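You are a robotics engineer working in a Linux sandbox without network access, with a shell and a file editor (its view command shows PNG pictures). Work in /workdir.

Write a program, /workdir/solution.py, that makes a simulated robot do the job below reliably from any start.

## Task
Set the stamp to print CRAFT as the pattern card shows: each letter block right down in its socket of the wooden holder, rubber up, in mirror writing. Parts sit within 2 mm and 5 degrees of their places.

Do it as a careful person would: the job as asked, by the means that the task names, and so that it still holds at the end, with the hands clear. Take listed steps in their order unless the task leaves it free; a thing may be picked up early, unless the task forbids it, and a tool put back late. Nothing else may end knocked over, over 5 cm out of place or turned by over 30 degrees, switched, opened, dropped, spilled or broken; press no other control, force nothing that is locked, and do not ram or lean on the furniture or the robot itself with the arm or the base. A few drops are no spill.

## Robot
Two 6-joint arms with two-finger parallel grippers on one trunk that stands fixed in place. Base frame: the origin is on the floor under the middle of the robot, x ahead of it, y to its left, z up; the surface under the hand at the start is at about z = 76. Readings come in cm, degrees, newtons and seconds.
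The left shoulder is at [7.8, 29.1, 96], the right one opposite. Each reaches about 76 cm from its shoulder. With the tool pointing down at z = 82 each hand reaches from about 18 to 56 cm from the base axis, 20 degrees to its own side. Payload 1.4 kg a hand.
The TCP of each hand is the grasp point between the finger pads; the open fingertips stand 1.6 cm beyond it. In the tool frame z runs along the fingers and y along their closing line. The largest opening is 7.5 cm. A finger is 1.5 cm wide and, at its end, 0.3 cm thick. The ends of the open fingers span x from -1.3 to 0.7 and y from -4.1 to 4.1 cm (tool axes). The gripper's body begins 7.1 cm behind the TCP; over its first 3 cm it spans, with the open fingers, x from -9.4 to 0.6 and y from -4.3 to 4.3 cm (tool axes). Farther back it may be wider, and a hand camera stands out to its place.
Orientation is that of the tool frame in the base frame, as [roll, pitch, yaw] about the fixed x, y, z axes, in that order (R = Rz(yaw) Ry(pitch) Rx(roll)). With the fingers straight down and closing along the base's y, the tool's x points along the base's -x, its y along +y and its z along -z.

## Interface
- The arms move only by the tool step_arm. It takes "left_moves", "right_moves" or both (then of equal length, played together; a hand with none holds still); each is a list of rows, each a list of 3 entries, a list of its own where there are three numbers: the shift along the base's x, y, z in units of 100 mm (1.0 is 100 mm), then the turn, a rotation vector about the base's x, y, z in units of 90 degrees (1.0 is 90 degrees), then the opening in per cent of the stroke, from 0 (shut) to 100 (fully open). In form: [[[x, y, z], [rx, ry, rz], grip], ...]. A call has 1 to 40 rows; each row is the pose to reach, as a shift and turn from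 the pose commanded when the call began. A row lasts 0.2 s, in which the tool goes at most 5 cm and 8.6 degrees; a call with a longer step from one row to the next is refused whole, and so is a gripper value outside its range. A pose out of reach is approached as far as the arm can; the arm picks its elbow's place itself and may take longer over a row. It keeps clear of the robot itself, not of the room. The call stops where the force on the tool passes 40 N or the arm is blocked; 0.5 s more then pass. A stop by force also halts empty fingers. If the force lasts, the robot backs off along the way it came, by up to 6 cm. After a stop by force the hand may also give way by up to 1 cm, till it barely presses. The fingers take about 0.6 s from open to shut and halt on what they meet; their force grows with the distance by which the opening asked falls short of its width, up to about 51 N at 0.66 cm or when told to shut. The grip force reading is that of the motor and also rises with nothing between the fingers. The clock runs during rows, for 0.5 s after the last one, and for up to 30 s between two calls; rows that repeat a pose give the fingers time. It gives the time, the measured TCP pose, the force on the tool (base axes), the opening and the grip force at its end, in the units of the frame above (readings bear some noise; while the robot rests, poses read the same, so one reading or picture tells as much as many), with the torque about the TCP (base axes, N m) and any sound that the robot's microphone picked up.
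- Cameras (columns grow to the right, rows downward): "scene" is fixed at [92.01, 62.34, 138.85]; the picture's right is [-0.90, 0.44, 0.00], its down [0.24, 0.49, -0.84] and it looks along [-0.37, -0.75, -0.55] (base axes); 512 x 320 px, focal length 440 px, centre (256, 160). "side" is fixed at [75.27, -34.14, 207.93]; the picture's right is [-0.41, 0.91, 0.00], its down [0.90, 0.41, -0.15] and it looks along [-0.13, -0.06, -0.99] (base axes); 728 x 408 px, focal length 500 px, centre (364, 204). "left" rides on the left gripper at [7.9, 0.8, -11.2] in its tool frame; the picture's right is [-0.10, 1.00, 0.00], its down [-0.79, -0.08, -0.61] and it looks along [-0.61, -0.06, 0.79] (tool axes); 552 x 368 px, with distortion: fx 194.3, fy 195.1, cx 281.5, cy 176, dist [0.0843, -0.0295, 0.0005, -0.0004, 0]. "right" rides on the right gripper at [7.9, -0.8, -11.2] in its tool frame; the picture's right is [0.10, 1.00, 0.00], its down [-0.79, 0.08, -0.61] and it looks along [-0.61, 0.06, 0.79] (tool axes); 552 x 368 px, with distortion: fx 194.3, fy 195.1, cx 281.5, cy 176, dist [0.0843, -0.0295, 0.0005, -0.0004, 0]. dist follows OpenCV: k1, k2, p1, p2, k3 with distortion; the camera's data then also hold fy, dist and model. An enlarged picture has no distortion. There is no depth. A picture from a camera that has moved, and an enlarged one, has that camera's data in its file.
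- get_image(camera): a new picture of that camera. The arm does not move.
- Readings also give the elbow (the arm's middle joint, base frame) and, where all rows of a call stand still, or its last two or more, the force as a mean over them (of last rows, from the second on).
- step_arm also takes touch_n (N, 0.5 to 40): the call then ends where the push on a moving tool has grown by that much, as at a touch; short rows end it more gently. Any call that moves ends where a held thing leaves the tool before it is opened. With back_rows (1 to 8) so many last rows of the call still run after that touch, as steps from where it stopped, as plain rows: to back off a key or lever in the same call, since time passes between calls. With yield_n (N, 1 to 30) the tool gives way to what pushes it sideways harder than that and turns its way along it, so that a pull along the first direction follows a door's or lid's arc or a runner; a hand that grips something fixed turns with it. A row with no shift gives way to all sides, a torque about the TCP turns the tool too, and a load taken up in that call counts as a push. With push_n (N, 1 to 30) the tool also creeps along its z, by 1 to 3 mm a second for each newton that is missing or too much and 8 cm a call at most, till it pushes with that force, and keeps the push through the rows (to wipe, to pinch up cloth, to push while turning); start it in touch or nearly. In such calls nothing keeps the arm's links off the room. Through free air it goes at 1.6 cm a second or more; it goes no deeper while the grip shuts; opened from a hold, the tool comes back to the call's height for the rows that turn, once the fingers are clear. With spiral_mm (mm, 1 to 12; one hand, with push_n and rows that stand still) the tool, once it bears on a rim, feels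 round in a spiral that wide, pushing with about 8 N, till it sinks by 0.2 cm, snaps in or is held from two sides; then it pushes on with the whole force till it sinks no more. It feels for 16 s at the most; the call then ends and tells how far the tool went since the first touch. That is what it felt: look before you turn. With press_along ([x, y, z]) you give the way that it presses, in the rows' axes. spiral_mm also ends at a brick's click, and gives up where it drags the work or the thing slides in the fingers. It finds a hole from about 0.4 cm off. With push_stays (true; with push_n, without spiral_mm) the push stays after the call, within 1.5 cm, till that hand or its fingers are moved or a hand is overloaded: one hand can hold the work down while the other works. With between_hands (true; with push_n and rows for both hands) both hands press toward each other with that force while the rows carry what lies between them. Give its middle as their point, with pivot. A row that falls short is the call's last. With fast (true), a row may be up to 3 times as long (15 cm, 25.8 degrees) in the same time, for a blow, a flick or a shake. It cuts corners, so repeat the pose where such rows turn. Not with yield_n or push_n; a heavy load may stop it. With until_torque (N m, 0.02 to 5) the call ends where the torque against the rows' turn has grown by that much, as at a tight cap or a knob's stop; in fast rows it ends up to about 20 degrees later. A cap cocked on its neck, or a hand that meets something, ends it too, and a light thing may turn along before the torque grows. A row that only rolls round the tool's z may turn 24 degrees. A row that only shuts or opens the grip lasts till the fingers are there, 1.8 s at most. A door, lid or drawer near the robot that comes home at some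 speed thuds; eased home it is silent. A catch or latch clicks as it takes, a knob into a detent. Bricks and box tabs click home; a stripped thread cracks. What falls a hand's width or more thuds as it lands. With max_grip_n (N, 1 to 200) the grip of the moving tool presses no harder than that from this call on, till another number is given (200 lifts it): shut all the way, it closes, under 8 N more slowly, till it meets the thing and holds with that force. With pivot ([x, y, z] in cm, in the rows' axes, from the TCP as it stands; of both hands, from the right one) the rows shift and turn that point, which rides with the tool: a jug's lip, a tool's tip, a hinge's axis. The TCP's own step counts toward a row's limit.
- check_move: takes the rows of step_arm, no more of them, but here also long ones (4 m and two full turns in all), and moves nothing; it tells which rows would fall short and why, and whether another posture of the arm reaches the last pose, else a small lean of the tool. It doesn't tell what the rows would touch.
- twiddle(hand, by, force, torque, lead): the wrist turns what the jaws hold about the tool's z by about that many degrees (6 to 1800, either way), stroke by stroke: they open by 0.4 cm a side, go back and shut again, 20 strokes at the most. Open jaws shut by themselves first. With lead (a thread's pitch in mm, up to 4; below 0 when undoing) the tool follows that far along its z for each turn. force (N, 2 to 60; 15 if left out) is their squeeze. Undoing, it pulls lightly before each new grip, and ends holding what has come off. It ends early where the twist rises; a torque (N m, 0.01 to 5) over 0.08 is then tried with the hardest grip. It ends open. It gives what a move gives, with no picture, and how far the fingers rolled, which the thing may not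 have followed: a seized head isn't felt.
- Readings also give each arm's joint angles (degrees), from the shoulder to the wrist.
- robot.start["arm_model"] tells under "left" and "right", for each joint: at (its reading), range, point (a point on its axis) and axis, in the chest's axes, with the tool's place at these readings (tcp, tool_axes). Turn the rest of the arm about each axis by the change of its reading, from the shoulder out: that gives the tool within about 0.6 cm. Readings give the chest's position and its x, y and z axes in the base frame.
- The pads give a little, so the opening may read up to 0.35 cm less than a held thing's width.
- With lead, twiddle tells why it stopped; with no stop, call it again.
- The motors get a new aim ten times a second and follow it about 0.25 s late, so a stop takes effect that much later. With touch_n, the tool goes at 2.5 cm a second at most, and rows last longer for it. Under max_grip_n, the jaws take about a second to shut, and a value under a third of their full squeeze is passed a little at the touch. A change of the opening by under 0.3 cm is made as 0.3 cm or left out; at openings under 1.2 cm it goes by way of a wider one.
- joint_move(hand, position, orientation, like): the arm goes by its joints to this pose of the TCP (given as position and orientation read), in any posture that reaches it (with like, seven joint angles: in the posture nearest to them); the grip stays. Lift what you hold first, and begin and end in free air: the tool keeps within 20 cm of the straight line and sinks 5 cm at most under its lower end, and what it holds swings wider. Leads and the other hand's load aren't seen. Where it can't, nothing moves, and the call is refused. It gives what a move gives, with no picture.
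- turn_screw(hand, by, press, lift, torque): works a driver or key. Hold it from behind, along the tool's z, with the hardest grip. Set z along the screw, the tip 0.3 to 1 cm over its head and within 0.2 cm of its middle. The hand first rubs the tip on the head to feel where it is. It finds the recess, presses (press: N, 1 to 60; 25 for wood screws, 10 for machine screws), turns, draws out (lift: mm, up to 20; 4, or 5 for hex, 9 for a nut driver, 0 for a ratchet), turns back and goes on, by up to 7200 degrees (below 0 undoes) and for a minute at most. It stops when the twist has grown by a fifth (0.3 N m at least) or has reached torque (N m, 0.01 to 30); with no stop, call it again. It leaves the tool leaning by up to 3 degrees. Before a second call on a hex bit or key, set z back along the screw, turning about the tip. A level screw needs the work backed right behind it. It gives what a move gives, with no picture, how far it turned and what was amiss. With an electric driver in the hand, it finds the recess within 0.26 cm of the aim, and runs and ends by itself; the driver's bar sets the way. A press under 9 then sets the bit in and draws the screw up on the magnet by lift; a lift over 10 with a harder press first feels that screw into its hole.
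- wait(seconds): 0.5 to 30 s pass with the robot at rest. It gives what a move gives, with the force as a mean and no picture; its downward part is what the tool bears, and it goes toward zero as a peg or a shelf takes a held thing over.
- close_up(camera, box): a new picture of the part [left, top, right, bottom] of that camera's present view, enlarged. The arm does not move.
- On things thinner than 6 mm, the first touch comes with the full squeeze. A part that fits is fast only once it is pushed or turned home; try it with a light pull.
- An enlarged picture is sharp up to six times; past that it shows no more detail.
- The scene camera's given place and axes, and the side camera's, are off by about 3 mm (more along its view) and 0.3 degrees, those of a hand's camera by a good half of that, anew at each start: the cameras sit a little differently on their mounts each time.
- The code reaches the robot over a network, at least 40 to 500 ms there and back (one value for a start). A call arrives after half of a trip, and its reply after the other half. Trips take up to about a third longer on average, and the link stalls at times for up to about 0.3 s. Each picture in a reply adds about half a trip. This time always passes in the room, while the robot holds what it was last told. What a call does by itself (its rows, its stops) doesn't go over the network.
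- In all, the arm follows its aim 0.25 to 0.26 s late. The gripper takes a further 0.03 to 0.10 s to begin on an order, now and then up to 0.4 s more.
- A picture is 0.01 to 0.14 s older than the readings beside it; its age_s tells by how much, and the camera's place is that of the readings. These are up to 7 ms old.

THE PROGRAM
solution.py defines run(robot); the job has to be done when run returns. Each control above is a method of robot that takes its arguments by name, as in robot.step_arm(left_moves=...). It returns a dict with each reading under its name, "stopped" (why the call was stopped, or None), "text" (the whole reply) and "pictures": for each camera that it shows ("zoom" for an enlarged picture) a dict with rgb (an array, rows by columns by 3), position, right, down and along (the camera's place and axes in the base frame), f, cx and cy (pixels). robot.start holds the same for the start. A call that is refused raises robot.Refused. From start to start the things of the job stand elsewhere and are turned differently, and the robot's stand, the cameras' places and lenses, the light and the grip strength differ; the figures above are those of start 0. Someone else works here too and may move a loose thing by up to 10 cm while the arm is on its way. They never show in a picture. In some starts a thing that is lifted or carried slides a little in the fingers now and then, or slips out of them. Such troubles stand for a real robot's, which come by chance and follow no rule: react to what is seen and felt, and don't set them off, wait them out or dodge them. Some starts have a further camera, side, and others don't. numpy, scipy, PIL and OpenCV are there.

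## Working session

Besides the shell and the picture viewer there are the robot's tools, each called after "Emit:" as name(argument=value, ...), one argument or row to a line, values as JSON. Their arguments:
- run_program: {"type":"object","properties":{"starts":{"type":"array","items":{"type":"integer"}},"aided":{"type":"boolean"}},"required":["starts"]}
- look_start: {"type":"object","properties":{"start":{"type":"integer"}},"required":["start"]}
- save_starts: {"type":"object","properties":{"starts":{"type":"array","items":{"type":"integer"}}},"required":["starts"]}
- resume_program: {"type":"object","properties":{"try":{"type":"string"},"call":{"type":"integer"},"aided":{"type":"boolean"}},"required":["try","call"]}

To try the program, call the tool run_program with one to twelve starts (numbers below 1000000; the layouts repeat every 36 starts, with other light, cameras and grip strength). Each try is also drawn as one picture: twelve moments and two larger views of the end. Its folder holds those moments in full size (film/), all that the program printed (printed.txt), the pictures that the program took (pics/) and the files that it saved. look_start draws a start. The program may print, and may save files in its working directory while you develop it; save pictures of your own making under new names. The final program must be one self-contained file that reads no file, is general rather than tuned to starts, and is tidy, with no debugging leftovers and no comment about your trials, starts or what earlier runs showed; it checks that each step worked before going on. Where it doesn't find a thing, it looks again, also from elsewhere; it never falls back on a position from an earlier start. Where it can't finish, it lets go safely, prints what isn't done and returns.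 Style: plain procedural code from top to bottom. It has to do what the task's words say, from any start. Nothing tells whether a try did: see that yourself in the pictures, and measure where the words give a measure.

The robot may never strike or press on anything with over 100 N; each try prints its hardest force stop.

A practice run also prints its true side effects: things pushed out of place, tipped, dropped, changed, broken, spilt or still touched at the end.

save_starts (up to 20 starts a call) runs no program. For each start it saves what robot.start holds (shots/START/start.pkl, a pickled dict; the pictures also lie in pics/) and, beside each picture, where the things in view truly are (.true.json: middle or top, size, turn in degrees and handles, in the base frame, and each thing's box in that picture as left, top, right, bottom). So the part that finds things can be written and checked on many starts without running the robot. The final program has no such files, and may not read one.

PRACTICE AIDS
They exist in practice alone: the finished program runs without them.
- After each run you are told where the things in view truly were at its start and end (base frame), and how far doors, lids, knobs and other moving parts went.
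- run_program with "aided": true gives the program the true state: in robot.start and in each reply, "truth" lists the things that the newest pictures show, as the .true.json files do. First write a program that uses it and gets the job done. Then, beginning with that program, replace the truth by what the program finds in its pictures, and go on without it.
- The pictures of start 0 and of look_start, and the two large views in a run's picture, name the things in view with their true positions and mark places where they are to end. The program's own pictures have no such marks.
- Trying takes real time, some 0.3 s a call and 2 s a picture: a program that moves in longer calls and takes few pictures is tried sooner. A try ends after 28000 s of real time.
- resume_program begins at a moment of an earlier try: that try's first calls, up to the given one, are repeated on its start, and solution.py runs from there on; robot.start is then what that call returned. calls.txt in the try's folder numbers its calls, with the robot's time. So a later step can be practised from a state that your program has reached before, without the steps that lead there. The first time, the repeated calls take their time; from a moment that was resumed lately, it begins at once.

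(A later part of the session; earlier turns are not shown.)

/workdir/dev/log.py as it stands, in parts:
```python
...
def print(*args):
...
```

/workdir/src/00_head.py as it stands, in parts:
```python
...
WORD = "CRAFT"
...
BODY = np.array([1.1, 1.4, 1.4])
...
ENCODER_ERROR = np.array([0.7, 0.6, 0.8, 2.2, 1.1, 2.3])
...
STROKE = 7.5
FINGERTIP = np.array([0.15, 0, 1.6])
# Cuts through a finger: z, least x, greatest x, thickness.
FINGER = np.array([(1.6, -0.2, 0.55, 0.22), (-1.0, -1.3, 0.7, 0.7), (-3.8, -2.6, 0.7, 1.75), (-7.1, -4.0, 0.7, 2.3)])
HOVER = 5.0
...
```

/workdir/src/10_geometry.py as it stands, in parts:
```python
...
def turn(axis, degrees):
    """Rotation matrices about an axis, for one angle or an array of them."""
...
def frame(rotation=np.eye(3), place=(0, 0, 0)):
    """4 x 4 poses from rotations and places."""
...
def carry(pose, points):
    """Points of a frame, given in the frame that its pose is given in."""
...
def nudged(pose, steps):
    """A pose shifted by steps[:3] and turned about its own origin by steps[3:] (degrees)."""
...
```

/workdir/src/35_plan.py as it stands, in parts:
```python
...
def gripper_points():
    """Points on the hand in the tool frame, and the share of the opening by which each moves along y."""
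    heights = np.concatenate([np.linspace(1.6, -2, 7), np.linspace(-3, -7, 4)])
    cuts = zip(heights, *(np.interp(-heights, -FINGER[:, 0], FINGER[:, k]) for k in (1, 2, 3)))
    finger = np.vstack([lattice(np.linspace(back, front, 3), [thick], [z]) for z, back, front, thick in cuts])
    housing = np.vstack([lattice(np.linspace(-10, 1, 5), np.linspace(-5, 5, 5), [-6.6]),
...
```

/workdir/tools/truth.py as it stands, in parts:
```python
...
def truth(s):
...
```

View /workdir/out/a.png

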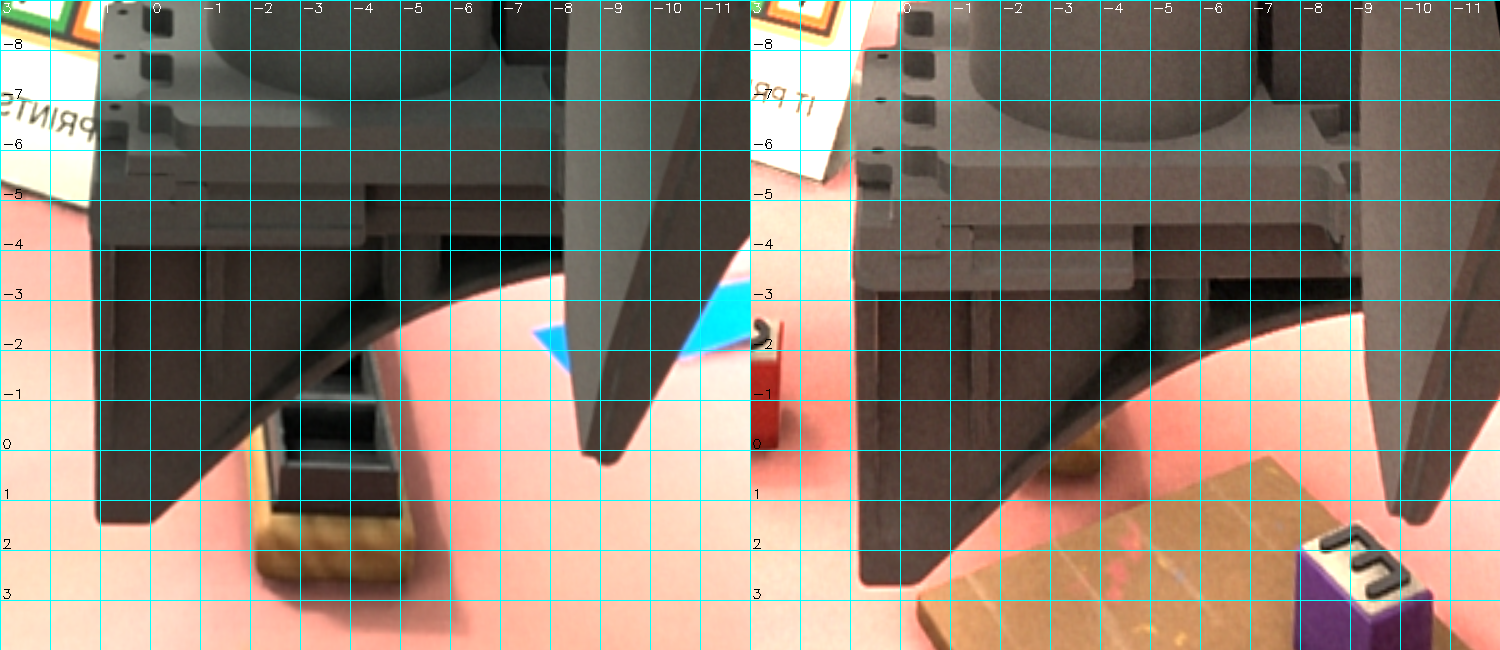

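```bash
cd /workdir && python3 - <<'E'
s=open('src/00_head.py').read()
s=s.replace('FINGERTIP = np.array([0.15, 0, 1.6])','FINGERTIP = np.array([0, 0, 1.7])')
s=s.replace('''FINGER = np.array([(1.6, -0.2, 0.55, 0.22), (-1.0, -1.3, 0.7, 0.7), (-3.8, -2.6, 0.7, 1.75), (-7.1, -4.0, 0.7, 2.3)])''','''FINGER = np.array([(1.6, -0.5, 0.6, 0.25), (-0.3, -2.5, 0.7, 0.55), (-1.9, -4.5, 0.7, 1.0), (-2.9, -6.5, 0.7, 1.4),
                   (-3.7, -9.4, 0.7, 1.7), (-7.1, -9.4, 0.7, 2.3)])''')
open('src/00_head.py','w').write(s)
s=open('src/35_plan.py').read()
s=s.replace('''    heights = np.concatenate([np.linspace(1.6, -2, 7), np.linspace(-3, -7, 4)])
''','''    heights = np.append(np.linspace(1.6, -3.7, 9), -5.5)
''').replace('np.linspace(back, front, 3), [thick]','np.linspace(back, front, int(2.5 - back / 2)), [thick]')
open('src/35_plan.py','w').write(s)
E
cat > tools/t_plan.py <<'E'
import sys; sys.path.insert(0,'/workdir/tools')
from replay import *
from truth import truth
LET={'red':'C','yellow':'R','blue':'A','green':'F','orange':'T','purple':'E','white':'P'}
def world_of(s,seed=0):
    T=truth(s); rng=np.random.default_rng(s+seed); blocks={}
    for c,l in LET.items():
        t=T.get(c+' letter block')
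        if t is None: print('missing',s,c); continue
        R=turn(Z,t['yaw'])
        if t['tilt']>45: R=R@(turn(Y,90) if t['centre'][2]<77.25 or abs(t['centre'][2]-77.9)<.12 else turn(X,rng.choice([-90,90])))
        elif t['tilt']: R=R@turn(X,t['tilt'])
        blocks[l]=frame(R,np.array(t['centre'])-.135*R[:,2])
    h=T['stamp holder']; c=T['stamp pattern card']; b=T['letter board']
    free=(CELLS[:,0]>22)&(CELLS[:,0]<b['centre'][0]+13)
    free&=~(abs(carry(inv(frame(turn(Z,b['yaw']),b['centre'])),CELLS))[:,:2]<[10,6.25]).all(1)
    arms=[{'hand':k,'offsets':rng.normal(size=6)*ENCODER_ERROR*.7,'read':inverse(k,pointing([25,38*sg,100],20*sg,5)),'held':None,'opening':2.0} for k,sg in(('right',-1),('left',1))]
    return {'arms':arms,'blocks':blocks,'holder':frame(turn(Z,h['yaw']),h['centre'][:2]+[79.1]),'card':frame(turn(Z,c['yaw']),c['centre'][:2]+[76]),'seated':[],'free':free.reshape(GRID)}
if __name__=='__main__':
  verbose=len(sys.argv)>2; _p=print
  if not verbose: print=lambda *a:None
  for s in eval(sys.argv[1]):
    w=world_of(s); out=[]
    for letter in WORD:
        t0=time.time(); plan=make_plan(w,letter); t1=time.time()-t0; n=''
        try:
          for _ in range(6):
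            arm,T,o=choose_grasp(w,plan,letter); arm['read']=inverse(arm['hand'],T); blk=w['blocks'][letter]
            held=inv(T)@blk; k=abs(held[1,:3]).argmax(); ax=held[:3,k]*np.sign(held[1,k]); held=nudged(held,np.r_[0,0,0,np.degrees(np.cross(ax,Y))*np.arccos(min(ax[1],1))/max(norm(np.cross(ax,Y)),1e-9)]); arm['held']=(letter,held); arm['opening']=2*BODY[k]
            n+=arm['hand'][0]+('*' if ax[1]<.99 else '')+'%.0f'%np.degrees(np.arccos(-T[2,2]))
            c=socket_costs(w,arm,letter,inv(held)[None])[0]; c2,T2,rest=choose_rest(w,plan,arm)
            if c<=c2 and c<np.inf: n+='>%.0f(%.1f)'%(np.degrees(np.arcsin(inv(held)[1,2])),c); break
            if c2==np.inf: raise Trouble('norest')
            w['blocks'][letter]=rest; n+=' '
          else: n+=' LOOP'
        except Trouble as e: n+=' FAIL'
        w['blocks'].pop(letter); w['seated'].append(letter); out.append(letter+':'+n)
    _p(s,' | '.join(out),'%.1fs'%t1,flush=True)
E
(python3 tools/t_plan.py "range(0,18)" > out/p0.txt &  python3 tools/t_plan.py "range(18,36)" > out/p1.txt; wait; cat out/p0.txt out/p1.txt)
```

```text
  grasp C right askew 0 k 3 phi 0 cost 3.4 lean 0 [ 42.24  41.22   2.94 -44.16  -0.   -49.24]
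  rest [29.  -5.  77.4] up [0. 0. 1.] tip 0 cost 3.1 lean 0 [ 39.94  27.9   25.82 -53.72  -0.   -89.94]
  grasp C right askew 0 k 1 phi 0 cost 0.8 lean 0 [ 54.59  29.82  22.65 -52.47  -0.    75.41]
  rest [29.  -5.  77.4] up [0. 0. 1.] tip 0 cost 3.1 lean 0 [ 51.96  34.19  15.24 -49.43  -0.    38.04]
  grasp R right askew 0 k 1 phi 340 cost 2.2 lean 20 [ 32.64  68.41 -48.6  -39.61   2.85   7.86]
  rest [29.  -5.  77.4] up [0. 0. 1.] tip 0 cost 3.5 lean 20 [ 44.83  22.4   34.08 -70.87  14.04  43.39]
  grasp A left askew 0 k 1 phi 350 cost 1.8 lean 10 [-10.43  44.01  -5.37 -37.48  -9.93 -96.67]
  rest [29.  -5.  77.4] up [0. 0. 1.] tip 0 cost 3.3 lean 10 [-56.51  41.92   0.62 -52.47   1.13   6.41]
  grasp F left askew 0 k 1 phi 350 cost 0.9 lean 10 [-33.66  27.43  25.44 -60.18  -6.84 -42.9 ]
  rest [29.  -5.  77.4] up [0. 0. 1.] tip 0 cost 3.3 lean 10 [-56.51  41.92   0.62 -52.47   1.13   6.41]
  grasp T left askew 0 k 1 phi 350 cost 0.9 lean 10 [-15.46  41.5   -0.6  -50.76   1.64   9.32]
  rest [29.  -5.  77.4] up [0. 0. 1.] tip 0 cost 3.3 lean 10 [-57.04  41.91   0.61 -52.27  -2.23 -12.77]
0 C:r0 r0>-0(0.1) | R:r20>20(0.9) | A:l10>10(1.1) | F:l10>10(0.2) | T:l10>10(0.1) 4.8s
  grasp C right askew 0 k 1 phi 0 cost 0.4 lean 0 [ 30.72  45.02  -3.97 -41.05  -0.   -39.72]
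  rest [29.  -5.  77.4] up [0. 0. 1.] tip 0 cost 3.1 lean 0 [ 51.96  34.19  15.24 -49.43  -0.    38.04]
  grasp R right askew 0 k 1 phi 330 cost 3.8 lean 30 [ 15.56  60.75 -31.   -58.15 -10.11 -18.  ]
  rest [29.  -5.  77.4] up [0. 0. 1.] tip 0 cost 3.8 lean 30 [ 40.5   18.95  42.2  -81.71  22.35  45.4 ]
  grasp A left askew 0 k 0 phi 320 cost 6.6 lean 40 [-20.36  75.17 -55.   -59.71   6.64   7.98]
  rest [29.  -5.  77.4] up [0. 0. 1.] tip 10 cost 4.1 lean 30 [-63.24  34.62  15.41 -64.6   26.52  59.79]
  grasp A right askew 0 k 1 phi 350 cost 0.9 lean 10 [ 48.67  27.59  25.08 -60.22   6.59  40.9 ]
  rest [ 34.5 -13.5  77.4] up [0. 0. 1.] tip 0 cost 3.3 lean 10 [ 28.09  25.92  27.59 -52.09  -9.9  -98.21]
  grasp F right askew 0 k 1 phi 350 cost 0.9 lean 10 [ 49.84  58.93 -31.26 -31.91   9.07  64.82]
  rest [ 35.  -12.   77.4] up [0. 0. 1.] tip 0 cost 3.3 lean 10 [  29.93   28.     24.24  -50.5    -9.85 -100.08]
  grasp T right askew 0 k 1 phi 330 cost 3.8 lean 30 [ 39.92  63.16 -38.59 -44.57 -22.84 -46.84]
  rest [29.  -5.  77.4] up [0. 0. 1.] tip 0 cost 3.9 lean 30 [ 40.5   18.95  42.2  -81.71  22.35  45.4 ]
1 C:r0>-0(0.1) | R:r30>30(2.5) | A:l40 r10>10(0.1) | F:r10>10(0.1) | T:r30>30(2.5) 4.4s
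  grasp C right askew 0 k 2 phi 350 cost 3.2 lean 10 [ 47.44  34.79  10.85 -49.83  -9.09 -65.11]
  rest [ 29.  -13.5  77.4] up [0. 0. 1.] tip 0 cost 3.1 lean 10 [ 35.05  17.9   40.14 -67.71  -2.58 -14.83]
  grasp C right askew 0 k 1 phi 0 cost 0.8 lean nan [ 26.78  17.31  42.23 -59.53  -0.   -96.78]
  rest [29.  -7.5 77.4] up [0. 0. 1.] tip 0 cost 3.1 lean 0 [ 49.47  30.82  20.98 -51.8   -0.    40.53]
  grasp R right askew 0 k 1 phi 0 cost 1.5 lean 0 [  10.43   45.45   -4.76  -40.69   -0.   -108.43]
  rest [29.  -7.5 77.4] up [0. 0. 1.] tip 0 cost 3.1 lean 0 [ 49.47  30.82  20.98 -51.8   -0.    40.53]
  grasp A left askew 0 k 1 phi 340 cost 2.7 lean 20 [-19.33  62.4  -37.47 -36.33  16.54  54.67]
  rest [ 29.  -13.5  77.4] up [0. 0. 1.] tip 0 cost 3.3 lean 20 [-61.78  48.14  -9.71 -58.24  -2.8   -7.73]
  grasp F left askew 0 k 1 phi 340 cost 1.9 lean 20 [-25.36  25.87  25.77 -56.8  -19.35 -74.76]
  rest [ 29.  -13.5  77.4] up [0. 0. 1.] tip 0 cost 3.3 lean 20 [-61.78  48.14  -9.71 -58.24  -2.8   -7.73]
  grasp T left askew 0 k 1 phi 350 cost 0.9 lean 10 [-28.7   39.74   2.5  -52.     2.19  12.52]
  rest [ 29.  -13.5  77.4] up [0. 0. 1.] tip 0 cost 3.1 lean 10 [-62.31  58.9  -31.07 -37.74  -1.33  -7.57]
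2 C:r10 rnan>-0(0.1) | R:r0>-0(0.1) | A:l20>20(1.8) | F:l20>20(0.9) | T:l10>10(0.1) 6.7s
  grasp C right askew 0 k 1 phi 0 cost 0.8 lean nan [ 35.23  39.08   6.77 -45.85  -0.    49.77]
  rest [29.  -5.  77.4] up [0. 0. 1.] tip 0 cost 3.1 lean 0 [ 51.96  34.19  15.24 -49.43  -0.    38.04]
  grasp R right askew 0 k 1 phi 330 cost 3.8 lean 30 [ 21.67  60.08 -30.17 -54.75 -17.38 -32.82]
  rest [29.  -5.  77.4] up [0. 0. 1.] tip 0 cost 3.6 lean 30 [ 40.5   18.95  42.2  -81.71  22.35  45.4 ]
  grasp A left askew 0 k 1 phi 90 cost 9.5 lean 0 [ -8.99  63.58 -39.27 -24.31   0.    85.99]
  rest [29.  -5.  77.4] up [0. 1. 0.] tip 0 cost 8.6 lean 0 [-54.22  50.92 -15.   -35.92   0.    24.22]
  grasp A right askew 0 k 1 phi 40 cost 6.3 lean 50 [  66.53   33.89   25.5   -51.67  -49.56 -100.1 ]
  rest [ 29.  -11.   77.4] up [0. 0. 1.] tip -10 cost 4.0 lean 30 [ 13.93  27.73  41.12 -65.36  29.81 -83.  ]
  grasp A right askew 0 k 1 phi 0 cost 0.8 lean nan [  31.24   19.39   39.17  -58.56   -0.   -101.24]
  rest [29.  -5.  77.4] up [0. 0. 1.] tip 0 cost 3.1 lean 0 [ 51.96  34.19  15.24 -49.43  -0.    38.04]
  grasp F right askew 0 k 1 phi 350 cost 0.9 lean 10 [ 51.77  60.08 -33.28 -36.6   -2.03 -11.6 ]
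  rest [ 29.  -17.   77.4] up [0. 0. 1.] tip 0 cost 3.3 lean 10 [ 27.    14.64  44.42 -57.83  -9.92 -97.11]
  grasp T left askew 0 k 2 phi 0 cost 3.4 lean 0 [-21.74  59.58 -33.29 -26.29  -0.    90.74]
  rest [29.  -5.  77.4] up [0. 0. 1.] tip 0 cost 3.2 lean 0 [-62.57  44.03  -2.25 -41.78  -0.   -77.43]
  grasp T right askew 0 k 1 phi 350 cost 0.9 lean 10 [ 49.3   27.63  24.84 -54.11   9.87  80.56]
  rest [ 29.  -17.   77.4] up [0. 0. 1.] tip 0 cost 3.3 lean 10 [ 27.    14.64  44.42 -57.83  -9.92 -97.11]
3 C:rnan>-0(0.1) | R:r30>30(2.5) | A:l0 r50 rnan>-0(0.1) | F:r10>10(0.1) | T:l0 r10>10(0.1) 5.0s
  grasp C right askew 0 k 0 phi 0 cost 3.8 lean 0 [ 40.27   9.6   52.81 -62.41  -0.    79.73]
  rest [27.5 -3.  77.4] up [0. 0. 1.] tip 0 cost 3.1 lean 0 [ 46.19  34.34  14.97 -49.32  -0.   -46.19]
  grasp C right askew 0 k 1 phi 0 cost 0.8 lean 0 [ 55.6   35.48  13.   -48.48  -0.    34.4 ]
  rest [27.5 -3.  77.4] up [0. 0. 1.] tip 0 cost 3.1 lean 0 [ 55.6   35.48  13.   -48.48  -0.    34.4 ]
  grasp R right askew 0 k 0 phi 0 cost 3.3 lean 0 [ 28.62  51.9  -16.76 -35.14  -0.    53.38]
  rest [27.5 -3.  77.4] up [0. 0. 1.] tip 0 cost 3.1 lean 0 [ 46.19  34.34  14.97 -49.32  -0.   -46.19]
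  grasp R right askew 0 k 1 phi 0 cost 0.3 lean 0 [ 55.6   35.48  13.   -48.48  -0.    34.4 ]
  rest [27.5 -3.  77.4] up [0. 0. 1.] tip 0 cost 3.1 lean 0 [ 55.6   35.48  13.   -48.48  -0.    34.4 ]
  grasp A right askew 0 k 1 phi 340 cost 2.0 lean 20 [ 48.37  61.3  -37.03 -38.12 -14.57 -45.59]
  rest [ 46.  -14.5  77.4] up [0. 0. 1.] tip 0 cost 3.3 lean 20 [ 24.03  44.77  -4.6  -38.7  -19.95 -94.28]
  grasp F left askew 0 k 3 phi 0 cost 3.3 lean 0 [-43.    29.52  23.26 -52.77  -0.    73.  ]
  rest [27.5 -2.  77.4] up [0. 0. 1.] tip 0 cost 3.1 lean 0 [-59.43  43.36  -1.02 -42.34  -0.   -30.57]
  grasp F right askew 0 k 1 phi 0 cost 0.8 lean 0 [ 56.43  36.97  10.4  -47.37  -0.    33.57]
  rest [27.5 -2.  77.4] up [0. 0. 1.] tip 0 cost 3.1 lean 0 [ 56.43  36.97  10.4  -47.37  -0.    33.57]
  grasp T right askew 0 k 1 phi 350 cost 0.9 lean 10 [ 41.98  59.86 -34.86 -31.06  -7.97 -52.56]
  rest [ 28.  -18.5  77.4] up [0. 0. 1.] tip 0 cost 3.1 lean 10 [ 24.95  11.76  48.29 -59.17  -9.96 -95.03]
4 C:r0 r0>-0(0.1) | R:r0 r0>-0(0.1) | A:r20>20(0.9) | F:l0 r0>-0(0.1) | T:r10>10(0.1) 8.8s
  grasp C right askew 0 k 1 phi 0 cost 0.9 lean 0 [ 49.1   58.11 -30.47 -27.64  -0.   102.9 ]
  rest [29.  -5.  77.4] up [0. 0. 1.] tip 0 cost 3.1 lean 0 [ 51.96  34.19  15.24 -49.43  -0.    38.04]
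  grasp R left askew 0 k 3 phi 320 cost 5.7 lean 40 [-27.39  71.53 -47.6  -63.91   1.53   1.83]
  rest [29.  -5.  77.4] up [0. 0. 1.] tip 10 cost 4.0 lean 30 [-52.19  30.19  24.09 -78.81 -17.85 -33.9 ]
  grasp R right askew 0 k 1 phi 0 cost 0.8 lean 0 [ 51.96  34.19  15.24 -49.43  -0.    38.04]
  rest [29.  -5.  77.4] up [0. 0. 1.] tip 0 cost 3.1 lean 0 [ 51.96  34.19  15.24 -49.43  -0.    38.04]
  grasp A left askew 0 k 1 phi 330 cost 3.3 lean 30 [-11.71  54.78 -19.25 -65.21  -4.63  -8.06]
  rest [ 29.  -11.   77.4] up [0. 0. 1.] tip 0 cost 3.6 lean 30 [-59.52  37.08  13.61 -80.27  -5.22  -9.1 ]
  grasp F left askew 0 k 2 phi 0 cost 3.9 lean 0 [ -9.12  35.84  12.48 -48.32  -0.   -24.88]
  rest [29.  -5.  77.4] up [0. 0. 1.] tip 0 cost 3.2 lean 0 [-62.57  44.03  -2.25 -41.78  -0.   -77.43]
  grasp F right askew 0 k 1 phi 350 cost 0.9 lean 10 [ 49.3   27.63  24.84 -54.11   9.87  80.56]
  rest [ 35.  -11.   77.4] up [0. 0. 1.] tip 0 cost 3.3 lean 10 [  31.37   28.94   22.71  -49.66   -9.8  -101.54]
  grasp T left askew 0 k 1 phi 340 cost 2.7 lean 20 [-22.66  36.56   9.13 -65.24   4.3   11.92]
  rest [ 35.  -11.   77.4] up [0. 0. 1.] tip 0 cost 3.5 lean 20 [-54.06  50.62 -14.41 -55.5   -5.39 -15.02]
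5 C:r0>-0(0.1) | R:l40 r0>-0(0.1) | A:l30>30(2.5) | F:l0 r10>10(0.1) | T:l20>20(1.7) 4.4s
  grasp C right askew 0 k 1 phi 350 cost 0.9 lean 10 [ 20.79  34.75  13.02 -48.27   9.99  87.17]
  rest [29.  -5.  77.4] up [0. 0. 1.] tip 0 cost 3.3 lean 10 [ 48.67  27.59  25.08 -60.22   6.59  40.9 ]
  grasp R right askew 0 k 3 phi 320 cost 9.7 lean 40 [ 22.14  68.93 -42.52 -65.7    8.23   9.92]
  rest [29.  -5.  77.4] up [0. 0. 1.] tip 10 cost 4.1 lean 30 [ 56.44  26.71  27.89 -56.65 -29.94 -85.89]
  grasp R right askew 0 k 1 phi 350 cost 0.9 lean 10 [ 49.29  27.73  24.69 -50.54   9.82 100.87]
  rest [29.  -5.  77.4] up [0. 0. 1.] tip 0 cost 3.3 lean 10 [ 48.67  27.59  25.08 -60.22   6.59  40.9 ]
  grasp A left askew 0 k 3 phi 330 cost 4.9 lean 11 [-16.42  67.2  -48.38 -28.12  -5.9  -32.1 ]
  rest [29.  -5.  77.4] up [0. 0. 1.] tip 0 cost 3.8 lean 30 [-52.19  30.51  24.22 -79.25 -17.85 -33.9 ]
  grasp A right askew 0 k 1 phi 350 cost 0.9 lean 10 [ 48.67  27.59  25.08 -60.22   6.59  40.9 ]
  rest [29.  -5.  77.4] up [0. 0. 1.] tip 0 cost 3.3 lean 10 [ 48.67  27.59  25.08 -60.22   6.59  40.9 ]
  grasp F left askew 0 k 0 phi 350 cost 3.8 lean 10 [-14.79  50.71 -15.46 -44.76  -3.11 -17.96]
  rest [29.  -5.  77.4] up [0. 0. 1.] tip 0 cost 3.3 lean 10 [-55.39  41.91   0.43 -48.06   8.22  54.98]
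  grasp F right askew 0 k 1 phi 350 cost 0.3 lean 10 [ 48.67  27.59  25.08 -60.22   6.59  40.9 ]
  rest [29.  -5.  77.4] up [0. 0. 1.] tip 0 cost 3.3 lean 10 [ 48.67  27.59  25.08 -60.22   6.59  40.9 ]
  grasp T left askew 0 k 2 phi 10 cost 4.4 lean 10 [-17.8   67.67 -46.66 -23.25  -9.75 102.99]
  rest [29.  -5.  77.4] up [0. 0. 1.] tip 0 cost 3.3 lean 10 [-66.59  47.49  -5.94 -38.67   9.58 -73.17]
  grasp T right askew 0 k 1 phi 350 cost 0.9 lean 10 [ 49.3   27.63  24.84 -54.11   9.87  80.56]
  rest [29.  -5.  77.4] up [0. 0. 1.] tip 0 cost 3.3 lean 10 [ 48.67  27.59  25.08 -60.22   6.59  40.9 ]
6 C:r10>10(0.1) | R:r40 r10>10(0.1) | A:l11 r10>10(0.1) | F:l10 r10>10(0.1) | T:l10 r10>10(0.1) 2.0s
  grasp C right askew 0 k 1 phi 350 cost 0.9 lean 10 [ 47.81  31.49  18.58 -48.35  -9.85 -99.95]
  rest [ 29.  -17.   77.4] up [0. 0. 1.] tip 0 cost 3.3 lean 10 [ 27.    14.64  44.42 -57.83  -9.92 -97.11]
  grasp R right askew 0 k 1 phi 330 cost 3.8 lean 30 [ 35.2   65.34 -41.63 -36.31 -27.45 -64.11]
  rest [29.  -5.  77.4] up [0. 0. 1.] tip 0 cost 3.8 lean 30 [ 40.5   18.95  42.2  -81.71  22.35  45.4 ]
  grasp A left askew 0 k 1 phi 340 cost 1.9 lean 20 [-10.84  31.37  16.79 -48.57  20.    88.77]
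  rest [ 29.  -17.   77.4] up [0. 0. 1.] tip 0 cost 3.5 lean 20 [-63.67  55.4  -23.39 -51.9   -2.16  -5.95]
  grasp F left askew 0 k 1 phi 340 cost 1.9 lean 20 [-13.39  27.04  23.84 -49.56 -19.96 -93.85]
  rest [ 29.  -17.   77.4] up [0. 0. 1.] tip 0 cost 3.5 lean 20 [-63.67  55.4  -23.39 -51.9   -2.16  -5.95]
  grasp T left askew 0 k 1 phi 350 cost 1.0 lean 10 [-16.05  42.16  -1.78 -50.25   1.57   8.92]
  rest [29.  -5.  77.4] up [0. 0. 1.] tip 0 cost 3.3 lean 10 [-56.51  41.92   0.62 -52.47   1.13   6.41]
7 C:r10>10(0.1) | R:r30>30(2.5) | A:l20>20(0.9) | F:l20>20(0.9) | T:l10>10(0.2) 5.4s
  grasp C right askew 0 k 1 phi 340 cost 1.9 lean 20 [ 42.23  57.   -28.23 -48.76  -0.42  -1.15]
  rest [29.  -5.  77.4] up [0. 0. 1.] tip 0 cost 3.5 lean 20 [ 44.83  22.4   34.08 -70.87  14.04  43.39]
  grasp R left askew 0 k 0 phi 340 cost 4.4 lean 20 [-28.26  62.2  -36.49 -44.78   6.15  17.22]
  rest [29.  -5.  77.4] up [0. 0. 1.] tip 0 cost 3.5 lean 20 [-59.2   37.57   8.6  -56.73  17.08  57.61]
  grasp R right askew 0 k 1 phi 350 cost 0.9 lean 10 [ 48.67  27.59  25.08 -60.22   6.59  40.9 ]
  rest [ 34.5 -13.5  77.4] up [0. 0. 1.] tip 0 cost 3.3 lean 10 [ 28.09  25.92  27.59 -52.09  -9.9  -98.21]
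  grasp A left askew 0 k 3 phi 0 cost 3.9 lean nan [  1.24  59.28 -30.85 -28.43  -0.    52.76]
  rest [29.  -5.  77.4] up [0. 0. 1.] tip 0 cost 3.2 lean 0 [-59.73  50.39 -14.01 -36.38  -0.   -30.27]
  grasp A right askew 0 k 1 phi 350 cost 0.3 lean 10 [ 48.67  27.59  25.08 -60.22   6.59  40.9 ]
  rest [ 34.5 -13.5  77.4] up [0. 0. 1.] tip 0 cost 3.3 lean 10 [ 28.09  25.92  27.59 -52.09  -9.9  -98.21]
  grasp F left askew 0 k 0 phi 0 cost 3.3 lean 0 [-11.61  21.3   36.39 -57.69  -0.    64.61]
  rest [29.  -5.  77.4] up [0. 0. 1.] tip 0 cost 3.2 lean 0 [-51.94  47.81  -9.2  -38.61  -0.    51.94]
  grasp F right askew 0 k 1 phi 350 cost 0.3 lean 10 [ 48.67  27.59  25.08 -60.22   6.59  40.9 ]
  rest [ 34.5 -13.5  77.4] up [0. 0. 1.] tip 0 cost 3.3 lean 10 [ 28.09  25.92  27.59 -52.09  -9.9  -98.21]
  grasp T left askew 0 k 1 phi 350 cost 1.0 lean 10 [-17.06  45.86  -8.46 -47.33   1.22   6.96]
  rest [29.  -5.  77.4] up [0. 0. 1.] tip 0 cost 3.3 lean 10 [-56.51  41.92   0.62 -52.47   1.13   6.41]
8 C:r20>20(0.9) | R:l20 r10>10(0.1) | A:lnan r10>10(0.1) | F:l0 r10>10(0.1) | T:l10>10(0.2) 5.0s
  grasp C right askew 0 k 2 phi 50 cost 6.8 lean 40 [ 55.71  39.47  13.83 -84.1  -26.89 -37.17]
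  rest [29.  -5.  77.4] up [0. 0. 1.] tip -20 cost 5.1 lean 30 [ 65.5   48.87   1.34 -31.67 -24.02  50.52]
  grasp C right askew 0 k 1 phi 350 cost 0.9 lean 10 [ 46.82  27.62  25.15 -62.36  -2.88 -16.58]
  rest [ 35.  -12.   77.4] up [0. 0. 1.] tip 0 cost 3.3 lean 10 [  29.93   28.     24.24  -50.5    -9.85 -100.08]
  grasp A left askew 0 k 0 phi 320 cost 5.8 lean 40 [ -1.65  63.45 -32.42 -65.74 -21.26 -27.63]
  rest [29.  -5.  77.4] up [0. 0. 1.] tip 10 cost 4.1 lean 30 [-63.24  34.62  15.41 -64.6   26.52  59.79]
  grasp A right askew 0 k 1 phi 350 cost 0.9 lean 10 [ 48.67  27.59  25.08 -60.22   6.59  40.9 ]
  rest [ 35.  -12.   77.4] up [0. 0. 1.] tip 0 cost 3.3 lean 10 [  29.93   28.     24.24  -50.5    -9.85 -100.08]
  grasp F left askew 0 k 1 phi 290 cost 7.4 lean 20 [ -5.98  50.19  -5.99 -25.43  -7.04  19.82]
  rest [ 35.  -12.   77.4] up [0. 0. 1.] tip 20 cost 6.1 lean 50 [ -51.35   37.78   24.9  -111.15  -14.18  -12.24]
  grasp F right askew 0 k 1 phi 350 cost 0.9 lean 10 [  29.93   28.     24.24  -50.5    -9.85 -100.08]
  rest [ 35.  -12.   77.4] up [0. 0. 1.] tip 0 cost 3.3 lean 10 [  29.93   28.     24.24  -50.5    -9.85 -100.08]
< truncated lines 148-428 >
...   -0.95]
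  rest [29.  -3.5 77.4] up [0. 0. 1.] tip 10 cost 4.1 lean 30 [ 42.59  20.13  39.81 -81.28  21.6   43.29]
  grasp R right askew 0 k 1 phi 350 cost 0.9 lean 10 [ 50.25  29.53  21.92 -59.17   6.38  39.32]
  rest [ 29.  -17.   77.4] up [0. 0. 1.] tip 0 cost 3.3 lean 10 [ 27.    14.64  44.42 -57.83  -9.92 -97.11]
  grasp A left askew 0 k 1 phi 350 cost 3.4 lean 10 [-21.91  59.8  -34.67 -32.94   6.26  38.48]
  rest [29.  -3.5 77.4] up [0. 0. 1.] tip 0 cost 3.3 lean 10 [-55.38  39.52   4.89 -54.37   0.93   5.29]
  grasp A right askew 0 k 1 phi 350 cost 0.9 lean 10 [ 47.18  29.65  21.54 -49.93  -9.92 -97.29]
  rest [ 29.  -17.   77.4] up [0. 0. 1.] tip 0 cost 3.3 lean 10 [ 27.    14.64  44.42 -57.83  -9.92 -97.11]
  grasp F left askew 0 k 3 phi 350 cost 3.5 lean 10 [-49.48  57.54 -28.6  -32.31   9.42  70.2 ]
  rest [29.  -5.  77.4] up [0. 0. 1.] tip 0 cost 3.3 lean 10 [-57.53  41.91   0.56 -50.92  -5.35 -32.07]
  grasp F right askew 0 k 1 phi 350 cost 0.9 lean 10 [ 48.67  27.59  25.08 -60.22   6.59  40.9 ]
  rest [ 35.  -12.   77.4] up [0. 0. 1.] tip 0 cost 3.3 lean 10 [  29.93   28.     24.24  -50.5    -9.85 -100.08]
  grasp T left askew 0 k 1 phi 340 cost 4.5 lean 20 [-29.35  64.99 -43.76 -40.39   5.85  16.36]
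  rest [ 35.  -12.   77.4] up [0. 0. 1.] tip 0 cost 3.5 lean 20 [-54.75  52.5  -17.94 -53.91  -5.16 -14.37]
  grasp T right askew 0 k 1 phi 350 cost 1.0 lean 10 [  29.93   28.     24.24  -50.5    -9.85 -100.08]
  rest [ 35.  -12.   77.4] up [0. 0. 1.] tip 0 cost 3.3 lean 10 [  29.93   28.     24.24  -50.5    -9.85 -100.08]
27 C:r10>10(0.1) | R:r40 r10>10(0.1) | A:l10 r10>10(0.1) | F:l10 r10>10(0.1) | T:l20 r10>10(0.2) 3.1s
  grasp C right askew 0 k 1 phi 350 cost 0.9 lean 10 [ 23.95  52.71 -19.2  -43.44   1.22   6.95]
  rest [ 29.  -17.   77.4] up [0. 0. 1.] tip 0 cost 3.1 lean 10 [ 27.    14.64  44.42 -57.83  -9.92 -97.11]
  grasp R right askew 0 k 1 phi 0 cost 1.5 lean 0 [  19.12   68.25  -48.37  -19.88   -0.   -107.12]
  rest [29.  -5.  77.4] up [0. 0. 1.] tip 0 cost 3.1 lean 0 [ 51.96  34.19  15.24 -49.43  -0.    38.04]
  grasp A left askew 0 k 1 phi 330 cost 3.8 lean 30 [ -7.17  33.91  18.83 -79.57 -13.95 -25.49]
  rest [ 29.  -17.   77.4] up [0. 0. 1.] tip 0 cost 3.6 lean 30 [-63.23  46.78  -4.13 -72.47  -3.38  -5.87]
  grasp F left askew 0 k 2 phi 0 cost 3.8 lean 0 [-42.75  30.69  21.3  -51.99  -0.   -39.25]
  rest [29.  -5.  77.4] up [0. 0. 1.] tip 0 cost 3.1 lean 0 [-62.57  44.03  -2.25 -41.78  -0.   -77.43]
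  grasp F right askew 0 k 1 phi 0 cost 0.8 lean 0 [ 54.59  29.82  22.65 -52.47  -0.    75.41]
  rest [29.  -5.  77.4] up [0. 0. 1.] tip 0 cost 3.1 lean 0 [ 51.96  34.19  15.24 -49.43  -0.    38.04]
  grasp T left askew 0 k 1 phi 350 cost 1.7 lean 10 [-25.91  48.01 -12.41 -45.27   2.56  14.69]
  rest [29.  -5.  77.4] up [0. 0. 1.] tip 0 cost 3.1 lean 10 [-56.51  41.92   0.62 -52.47   1.13   6.41]
28 C:r10>10(0.1) | R:r0>-0(0.1) | A:l30>30(2.5) | F:l0 r0>-0(0.1) | T:l10>10(0.9) 6.2s
  grasp C right askew 0 k 2 phi 0 cost 3.3 lean 0 [ 44.16  45.29  -4.46 -40.83  -0.   -61.16]
  rest [29.  -5.  77.4] up [0. 0. 1.] tip 0 cost 3.1 lean 0 [ 46.54  35.99  12.12 -48.11  -0.    -6.54]
  grasp C right askew 0 k 1 phi 0 cost 0.8 lean 0 [ 39.94  27.9   25.82 -53.72  -0.   -89.94]
  rest [29.  -5.  77.4] up [0. 0. 1.] tip 0 cost 3.1 lean 0 [ 51.96  34.19  15.24 -49.43  -0.    38.04]
  grasp R right askew 0 k 1 phi 350 cost 0.6 lean 10 [ 27.43  61.68 -38.44 -25.6   -9.72 -76.23]
  rest [ 35.  -12.5  77.4] up [0. 0. 1.] tip 0 cost 3.1 lean 10 [ 29.19  27.55  24.98 -50.92  -9.87 -99.33]
  grasp A left askew 0 k 3 phi 350 cost 3.6 lean 10 [-14.82  55.84 -25.15 -40.04   3.54  20.53]
  rest [29.  -5.  77.4] up [0. 0. 1.] tip 0 cost 3.1 lean 10 [-57.53  41.91   0.56 -50.92  -5.35 -32.07]
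  grasp A right askew 0 k 1 phi 0 cost 0.8 lean 0 [ 51.96  34.19  15.24 -49.43  -0.    38.04]
  rest [29.  -5.  77.4] up [0. 0. 1.] tip 0 cost 3.1 lean 0 [ 51.96  34.19  15.24 -49.43  -0.    38.04]
  grasp F right askew 0 k 1 phi 350 cost 1.5 lean 33 [ 48.42  62.31 -35.46 -45.55  27.7   53.94]
  rest [ 35.  -12.5  77.4] up [0. 0. 1.] tip 0 cost 3.3 lean 10 [ 29.19  27.55  24.98 -50.92  -9.87 -99.33]
  grasp T left askew 0 k 1 phi 350 cost 3.7 lean 10 [-29.87  55.78 -26.93 -38.27   3.38  19.59]
  rest [29.  -5.  77.4] up [0. 0. 1.] tip 0 cost 3.3 lean 10 [-56.51  41.92   0.62 -52.47   1.13   6.41]
  grasp T right askew 0 k 1 phi 350 cost 0.9 lean 10 [ 45.45  27.7   24.73 -51.47  -9.95 -95.54]
  rest [ 35.  -12.5  77.4] up [0. 0. 1.] tip 0 cost 3.3 lean 10 [ 29.19  27.55  24.98 -50.92  -9.87 -99.33]
29 C:r0 r0>-0(0.1) | R:r10>10(0.1) | A:l10 r0>-0(0.1) | F:r33>10(0.1) | T:l10 r10>10(0.1) 4.3s
  grasp C right askew 0 k 1 phi 0 cost 0.2 lean 0 [ 11.08  23.    33.77 -56.77  -0.   -24.08]
  rest [26.  -2.5 77.4] up [0. 0. 1.] tip 0 cost 3.1 lean 0 [ 57.91  34.76  14.25 -49.01  -0.    32.09]
  grasp R right askew 0 k 3 phi 350 cost 3.9 lean 10 [ 18.64  54.23 -22.22 -38.53  -7.6  -49.2 ]
  rest [ 29.  -19.   77.4] up [0. 0. 1.] tip 0 cost 3.1 lean 10 [ 28.12  12.91  46.76 -61.1    9.9   81.76]
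  grasp R right askew 0 k 1 phi 0 cost 0.8 lean nan [ 15.65  13.82  47.13 -60.95  -0.   -85.65]
  rest [26.  -2.5 77.4] up [0. 0. 1.] tip 0 cost 3.1 lean 0 [ 57.91  34.76  14.25 -49.01  -0.    32.09]
  grasp A right askew 0 k 1 phi 350 cost 0.9 lean 10 [ 45.39  55.78 -27.   -36.54  -6.33 -38.96]
  rest [ 29.  -19.   77.4] up [0. 0. 1.] tip 0 cost 3.1 lean 10 [ 22.98  12.96  46.69 -59.13  -9.99 -93.02]
  grasp F right askew 0 k 1 phi 0 cost 0.8 lean 0 [ 37.9   25.24  30.23 -55.47  -0.   -61.9 ]
  rest [26.5 -7.  77.4] up [0. 0. 1.] tip 0 cost 3.1 lean 0 [ 53.2   28.81  24.33 -53.14  -0.    36.8 ]
  grasp T right askew 0 k 1 phi 0 cost 0.5 lean 0 [ 37.97  56.04 -26.52 -29.52  -0.   -43.97]
  rest [26.5 -7.  77.4] up [0. 0. 1.] tip 0 cost 3.1 lean 0 [ 53.2   28.81  24.33 -53.14  -0.    36.8 ]
30 C:r0>-0(0.1) | R:r10 rnan>-0(0.1) | A:r10>10(0.1) | F:r0>-0(0.1) | T:r0>-0(0.1) 7.0s
  grasp C right askew 0 k 2 phi 0 cost 4.0 lean 0 [ 16.83  39.06   6.8  -45.86  -0.   -82.83]
  rest [ 35.  -11.5  77.4] up [0. 0. 1.] tip 0 cost 3.3 lean nan [ 31.12  36.65  10.97 -47.61  -0.   -11.12]
  grasp C right askew 0 k 1 phi 350 cost 0.6 lean 10 [  30.65   28.47   23.49  -50.09   -9.83 -100.81]
  rest [ 35.  -11.5  77.4] up [0. 0. 1.] tip 0 cost 3.3 lean 10 [  30.65   28.47   23.49  -50.09   -9.83 -100.81]
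  grasp R right askew -28 k 2 phi 310 cost 18.3 lean 50 [ 25.75  72.25 -44.15 -72.5  -25.89 -24.03]
  rest [ 35.  -11.5  77.4] up [0. 0. 1.] tip 10 cost 4.5 lean 40 [  36.52   13.82   58.1  -110.74  -10.53  -12.8 ]
  grasp R right askew 0 k 1 phi 350 cost 0.9 lean 10 [  30.65   28.47   23.49  -50.09   -9.83 -100.81]
  rest [ 35.  -11.5  77.4] up [0. 0. 1.] tip 0 cost 3.3 lean 10 [  30.65   28.47   23.49  -50.09   -9.83 -100.81]
  grasp A left askew 0 k 1 phi 0 cost 3.9 lean 0 [ -5.82  56.61 -25.71 -30.9   -0.    68.82]
  rest [29.  -5.  77.4] up [0. 0. 1.] tip 0 cost 3.2 lean 0 [-56.05  51.84 -16.74 -35.1   -0.     6.05]
  grasp A right askew 0 k 1 phi 350 cost 0.8 lean 10 [ 45.45  27.7   24.73 -51.47  -9.95 -95.54]
  rest [ 35.  -11.5  77.4] up [0. 0. 1.] tip 0 cost 3.3 lean 10 [  30.65   28.47   23.49  -50.09   -9.83 -100.81]
  grasp F right askew 0 k 1 phi 350 cost 1.4 lean 10 [ 45.76  50.03 -14.41 -32.62   9.55 107.49]
  rest [ 35.  -12.   77.4] up [0. 0. 1.] tip 0 cost 3.3 lean 10 [  29.93   28.     24.24  -50.5    -9.85 -100.08]
  grasp T left askew 0 k 1 phi 340 cost 4.4 lean 20 [-26.35  58.41 -31.01 -46.65   5.52  15.41]
  rest [ 35.  -12.   77.4] up [0. 0. 1.] tip 0 cost 3.5 lean 20 [-54.75  52.5  -17.94 -53.91  -5.16 -14.37]
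  grasp T right askew 0 k 1 phi 350 cost 0.9 lean 10 [  29.93   28.     24.24  -50.5    -9.85 -100.08]
  rest [ 35.  -12.   77.4] up [0. 0. 1.] tip 0 cost 3.3 lean 10 [  29.93   28.     24.24  -50.5    -9.85 -100.08]
31 C:r0 r10>10(0.2) | R:r*50 r10>10(0.1) | A:l0 r10>10(0.1) | F:r10>10(0.1) | T:l20 r10>10(0.1) 2.2s
  grasp C left askew 0 k 1 phi 10 cost 3.9 lean 9 [-46.7   46.31  -8.77 -37.65  -9.   -89.29]
  rest [29.  -5.  77.4] up [0. 0. 1.] tip 0 cost 3.1 lean 10 [-47.94  52.45 -15.25 -31.86  -8.46  57.55]
  grasp C right askew 0 k 1 phi 0 cost 0.8 lean 0 [ 43.31  34.6   14.52 -49.13  -0.   -33.31]
  rest [29.  -5.  77.4] up [0. 0. 1.] tip 0 cost 3.1 lean 0 [ 51.96  34.19  15.24 -49.43  -0.    38.04]
  grasp R right askew 0 k 3 phi 350 cost 3.5 lean 10 [ 36.47  60.09 -35.2  -33.79  -4.59 -27.11]
  rest [ 29.  -11.   77.4] up [0. 0. 1.] tip 0 cost 3.1 lean 10 [ 41.61  20.49  36.04 -60.25   9.29  68.08]
  grasp R right askew 0 k 1 phi 0 cost 0.8 lean nan [  31.24   19.39   39.17  -58.56   -0.   -101.24]
  rest [29.  -5.  77.4] up [0. 0. 1.] tip 0 cost 3.1 lean 0 [ 51.96  34.19  15.24 -49.43  -0.    38.04]
  grasp A left askew 0 k 2 phi 330 cost 4.9 lean 30 [-10.22  59.97 -30.12 -53.47 -19.06 -36.76]
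  rest [ 29.  -11.   77.4] up [0. 0. 1.] tip 0 cost 3.6 lean 30 [-67.24  52.06 -16.51 -37.14  29.96  86.82]
  grasp A right askew 0 k 1 phi 0 cost 0.2 lean nan [  31.24   19.39   39.17  -58.56   -0.   -101.24]
  rest [29.  -5.  77.4] up [0. 0. 1.] tip 0 cost 3.1 lean 0 [ 51.96  34.19  15.24 -49.43  -0.    38.04]
  grasp F left askew 0 k 2 phi 0 cost 3.8 lean 0 [-18.05  35.86  12.44 -48.3   -0.   -37.95]
  rest [29.  -5.  77.4] up [0. 0. 1.] tip 0 cost 3.1 lean 0 [-62.57  44.03  -2.25 -41.78  -0.   -77.43]
  grasp F right askew 0 k 1 phi 0 cost 0.8 lean 0 [ 54.59  29.82  22.65 -52.47  -0.    75.41]
  rest [29.  -5.  77.4] up [0. 0. 1.] tip 0 cost 3.1 lean 0 [ 51.96  34.19  15.24 -49.43  -0.    38.04]
  grasp T left askew 0 k 1 phi 340 cost 1.9 lean 20 [-25.75  41.31   0.71 -61.03   6.31  17.69]
  rest [ 29.  -11.   77.4] up [0. 0. 1.] tip 0 cost 3.3 lean 20 [-60.27  43.65  -1.47 -61.92  -3.31  -9.15]
32 C:l9 r0>-0(0.1) | R:r10 rnan>-0(0.1) | A:l30 rnan>-0(0.1) | F:l0 r0>-0(0.1) | T:l20>20(0.9) 2.5s
  grasp C right askew 0 k 2 phi 0 cost 3.7 lean 0 [ 27.04  26.84  27.66 -54.5   -0.   -68.04]
  rest [29.  -5.  77.4] up [0. 0. 1.] tip 0 cost 3.1 lean 0 [ 46.54  35.99  12.12 -48.11  -0.    -6.54]
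  grasp C right askew 0 k 1 phi 0 cost 0.4 lean 0 [ 39.94  27.9   25.82 -53.72  -0.   -89.94]
  rest [29.  -5.  77.4] up [0. 0. 1.] tip 0 cost 3.1 lean 0 [ 51.96  34.19  15.24 -49.43  -0.    38.04]
  grasp R right askew 0 k 1 phi 350 cost 0.9 lean 10 [ 21.01  56.46 -26.39 -38.58  -5.28 -31.62]
  rest [ 29.  -17.   77.4] up [0. 0. 1.] tip 0 cost 3.1 lean 10 [ 27.    14.64  44.42 -57.83  -9.92 -97.11]
  grasp A left askew 0 k 3 phi 340 cost 4.0 lean 4 [-24.65  53.17 -19.29 -31.07   2.84 -45.28]
  rest [29.  -5.  77.4] up [0. 0. 1.] tip 0 cost 3.3 lean 20 [-55.01  35.27  13.12 -64.99 -11.31 -33.33]
  grasp A right askew 0 k 1 phi 0 cost 0.8 lean 0 [ 51.96  34.19  15.24 -49.43  -0.    38.04]
  rest [29.  -5.  77.4] up [0. 0. 1.] tip 0 cost 3.1 lean 0 [ 51.96  34.19  15.24 -49.43  -0.    38.04]
  grasp F right askew 0 k 0 phi 0 cost 3.8 lean 0 [ 58.7   53.5  -19.78 -33.72  -0.    78.3 ]
  rest [29.  -5.  77.4] up [0. 0. 1.] tip 0 cost 3.1 lean 0 [ 42.38  33.77  15.95 -49.73  -0.   -42.38]
  grasp F right askew 0 k 1 phi 0 cost 0.8 lean 0 [ 51.96  34.19  15.24 -49.43  -0.    38.04]
  rest [29.  -5.  77.4] up [0. 0. 1.] tip 0 cost 3.1 lean 0 [ 51.96  34.19  15.24 -49.43  -0.    38.04]
  grasp T right askew 0 k 1 phi 330 cost 3.8 lean 30 [ 46.59  63.01 -38.73 -39.64 -26.09 -58.02]
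  rest [29.  -5.  77.4] up [0. 0. 1.] tip 0 cost 3.6 lean 30 [ 40.5   18.95  42.2  -81.71  22.35  45.4 ]
33 C:r0 r0>-0(0.1) | R:r10>10(0.1) | A:l4 r0>-0(0.1) | F:r0 r0>-0(0.1) | T:r30>30(2.5) 4.0s
  grasp C right askew 0 k 1 phi 350 cost 0.9 lean 10 [ 50.88  46.3   -7.3  -48.34   3.59  20.82]
  rest [ 35.  -12.5  77.4] up [0. 0. 1.] tip 0 cost 3.3 lean 10 [ 29.19  27.55  24.98 -50.92  -9.87 -99.33]
  grasp R right askew 0 k 1 phi 0 cost 2.4 lean 0 [  25.22   45.41   -6.7   -38.71   -0.   -111.22]
  rest [ 35.  -12.5  77.4] up [0. 0. 1.] tip 0 cost 3.2 lean nan [ 23.66  27.25  26.89 -54.14  -0.   -93.66]
  grasp A left askew 0 k 0 phi 350 cost 4.0 lean 10 [-14.62  62.58 -38.11 -34.44   0.8    4.55]
  rest [29.  -5.  77.4] up [0. 0. 1.] tip 0 cost 3.3 lean 10 [-55.39  41.91   0.43 -48.06   8.22  54.98]
  grasp A right askew 0 k 1 phi 350 cost 0.9 lean 10 [ 48.67  27.59  25.08 -60.22   6.59  40.9 ]
  rest [ 35.  -12.5  77.4] up [0. 0. 1.] tip 0 cost 3.3 lean 10 [ 29.19  27.55  24.98 -50.92  -9.87 -99.33]
  grasp F left askew 0 k 0 phi 0 cost 3.9 lean 0 [-21.62  48.65 -12.65 -36.    -0.    46.62]
  rest [29.  -5.  77.4] up [0. 0. 1.] tip 0 cost 3.2 lean 0 [-51.94  47.81  -9.2  -38.61  -0.    51.94]
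  grasp F right askew 0 k 1 phi 350 cost 0.3 lean 10 [ 48.67  27.59  25.08 -60.22   6.59  40.9 ]
  rest [ 35.  -12.5  77.4] up [0. 0. 1.] tip 0 cost 3.3 lean 10 [ 29.19  27.55  24.98 -50.92  -9.87 -99.33]
  grasp T right askew 0 k 1 phi 330 cost 3.8 lean 30 [ 41.99  60.58 -33.6  -46.96 -22.86 -46.91]
  rest [29.  -5.  77.4] up [0. 0. 1.] tip 0 cost 3.9 lean 30 [ 40.5   18.95  42.2  -81.71  22.35  45.4 ]
34 C:r10>10(0.1) | R:r0>-0(0.9) | A:l10 r10>10(0.1) | F:l0 r10>10(0.1) | T:r30>30(2.5) 1.7s
  grasp C right askew 0 k 1 phi 0 cost 0.6 lean 0 [ 28.73  34.17  15.38 -49.54  -0.   -29.73]
  rest [29.  -5.  77.4] up [0. 0. 1.] tip 0 cost 3.1 lean 0 [ 51.96  34.19  15.24 -49.43  -0.    38.04]
  grasp R right askew 0 k 2 phi 330 cost 5.0 lean 30 [ 14.99  56.17 -21.9  -64.03  -3.98  -6.93]
  rest [ 29.  -11.   77.4] up [0. 0. 1.] tip 0 cost 3.8 lean 30 [ 43.7    8.95  57.51 -94.32 -11.59 -20.81]
  grasp R right askew 0 k 1 phi 0 cost 0.9 lean nan [  31.24   19.39   39.17  -58.56   -0.   -101.24]
  rest [29.  -5.  77.4] up [0. 0. 1.] tip 0 cost 3.2 lean 0 [ 51.96  34.19  15.24 -49.43  -0.    38.04]
  grasp A left askew 0 k 0 phi 320 cost 5.8 lean 40 [-27.67  64.38 -33.3  -71.03  -2.14  -2.56]
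  rest [29.  -5.  77.4] up [0. 0. 1.] tip 10 cost 4.1 lean 30 [-63.24  34.62  15.41 -64.6   26.52  59.79]
  grasp A right askew 0 k 1 phi 350 cost 0.9 lean 10 [ 48.67  27.59  25.08 -60.22   6.59  40.9 ]
  rest [ 35.  -12.   77.4] up [0. 0. 1.] tip 0 cost 3.3 lean 10 [  29.93   28.     24.24  -50.5    -9.85 -100.08]
  grasp F right askew 0 k 1 phi 350 cost 0.9 lean 10 [ 52.    61.11 -35.37 -33.09  -6.8  -42.56]
  rest [ 35.  -12.   77.4] up [0. 0. 1.] tip 0 cost 3.3 lean 10 [  29.93   28.     24.24  -50.5    -9.85 -100.08]
  grasp T right askew 0 k 1 phi 340 cost 1.8 lean 20 [ 32.77  60.09 -34.62 -40.43 -13.43 -41.  ]
  rest [29.  -5.  77.4] up [0. 0. 1.] tip 0 cost 3.5 lean 20 [ 44.83  22.4   34.08 -70.87  14.04  43.39]
35 C:r0>-0(0.1) | R:r30 rnan>-0(0.2) | A:l40 r10>10(0.1) | F:r10>10(0.1) | T:r20>20(0.9) 1.9s<string>:157: RuntimeWarning: invalid value encountered in arccos
/workdir/tools/t_plan.py:30: RuntimeWarning: invalid value encountered in arccos
  n+=arm['hand'][0]+('*' if ax[1]<.99 else '')+'%.0f'%np.degrees(np.arccos(-T[2,2]))
<string>:157: RuntimeWarning: invalid value encountered in arccos
/workdir/tools/t_plan.py:30: RuntimeWarning: invalid value encountered in arccos
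  n+=arm['hand'][0]+('*' if ax[1]<.99 else '')+'%.0f'%np.degrees(np.arccos(-T[2,2]))
<string>:171: RuntimeWarning: invalid value encountered in arccos
<string>:171: RuntimeWarning: invalid value encountered in arccos
```

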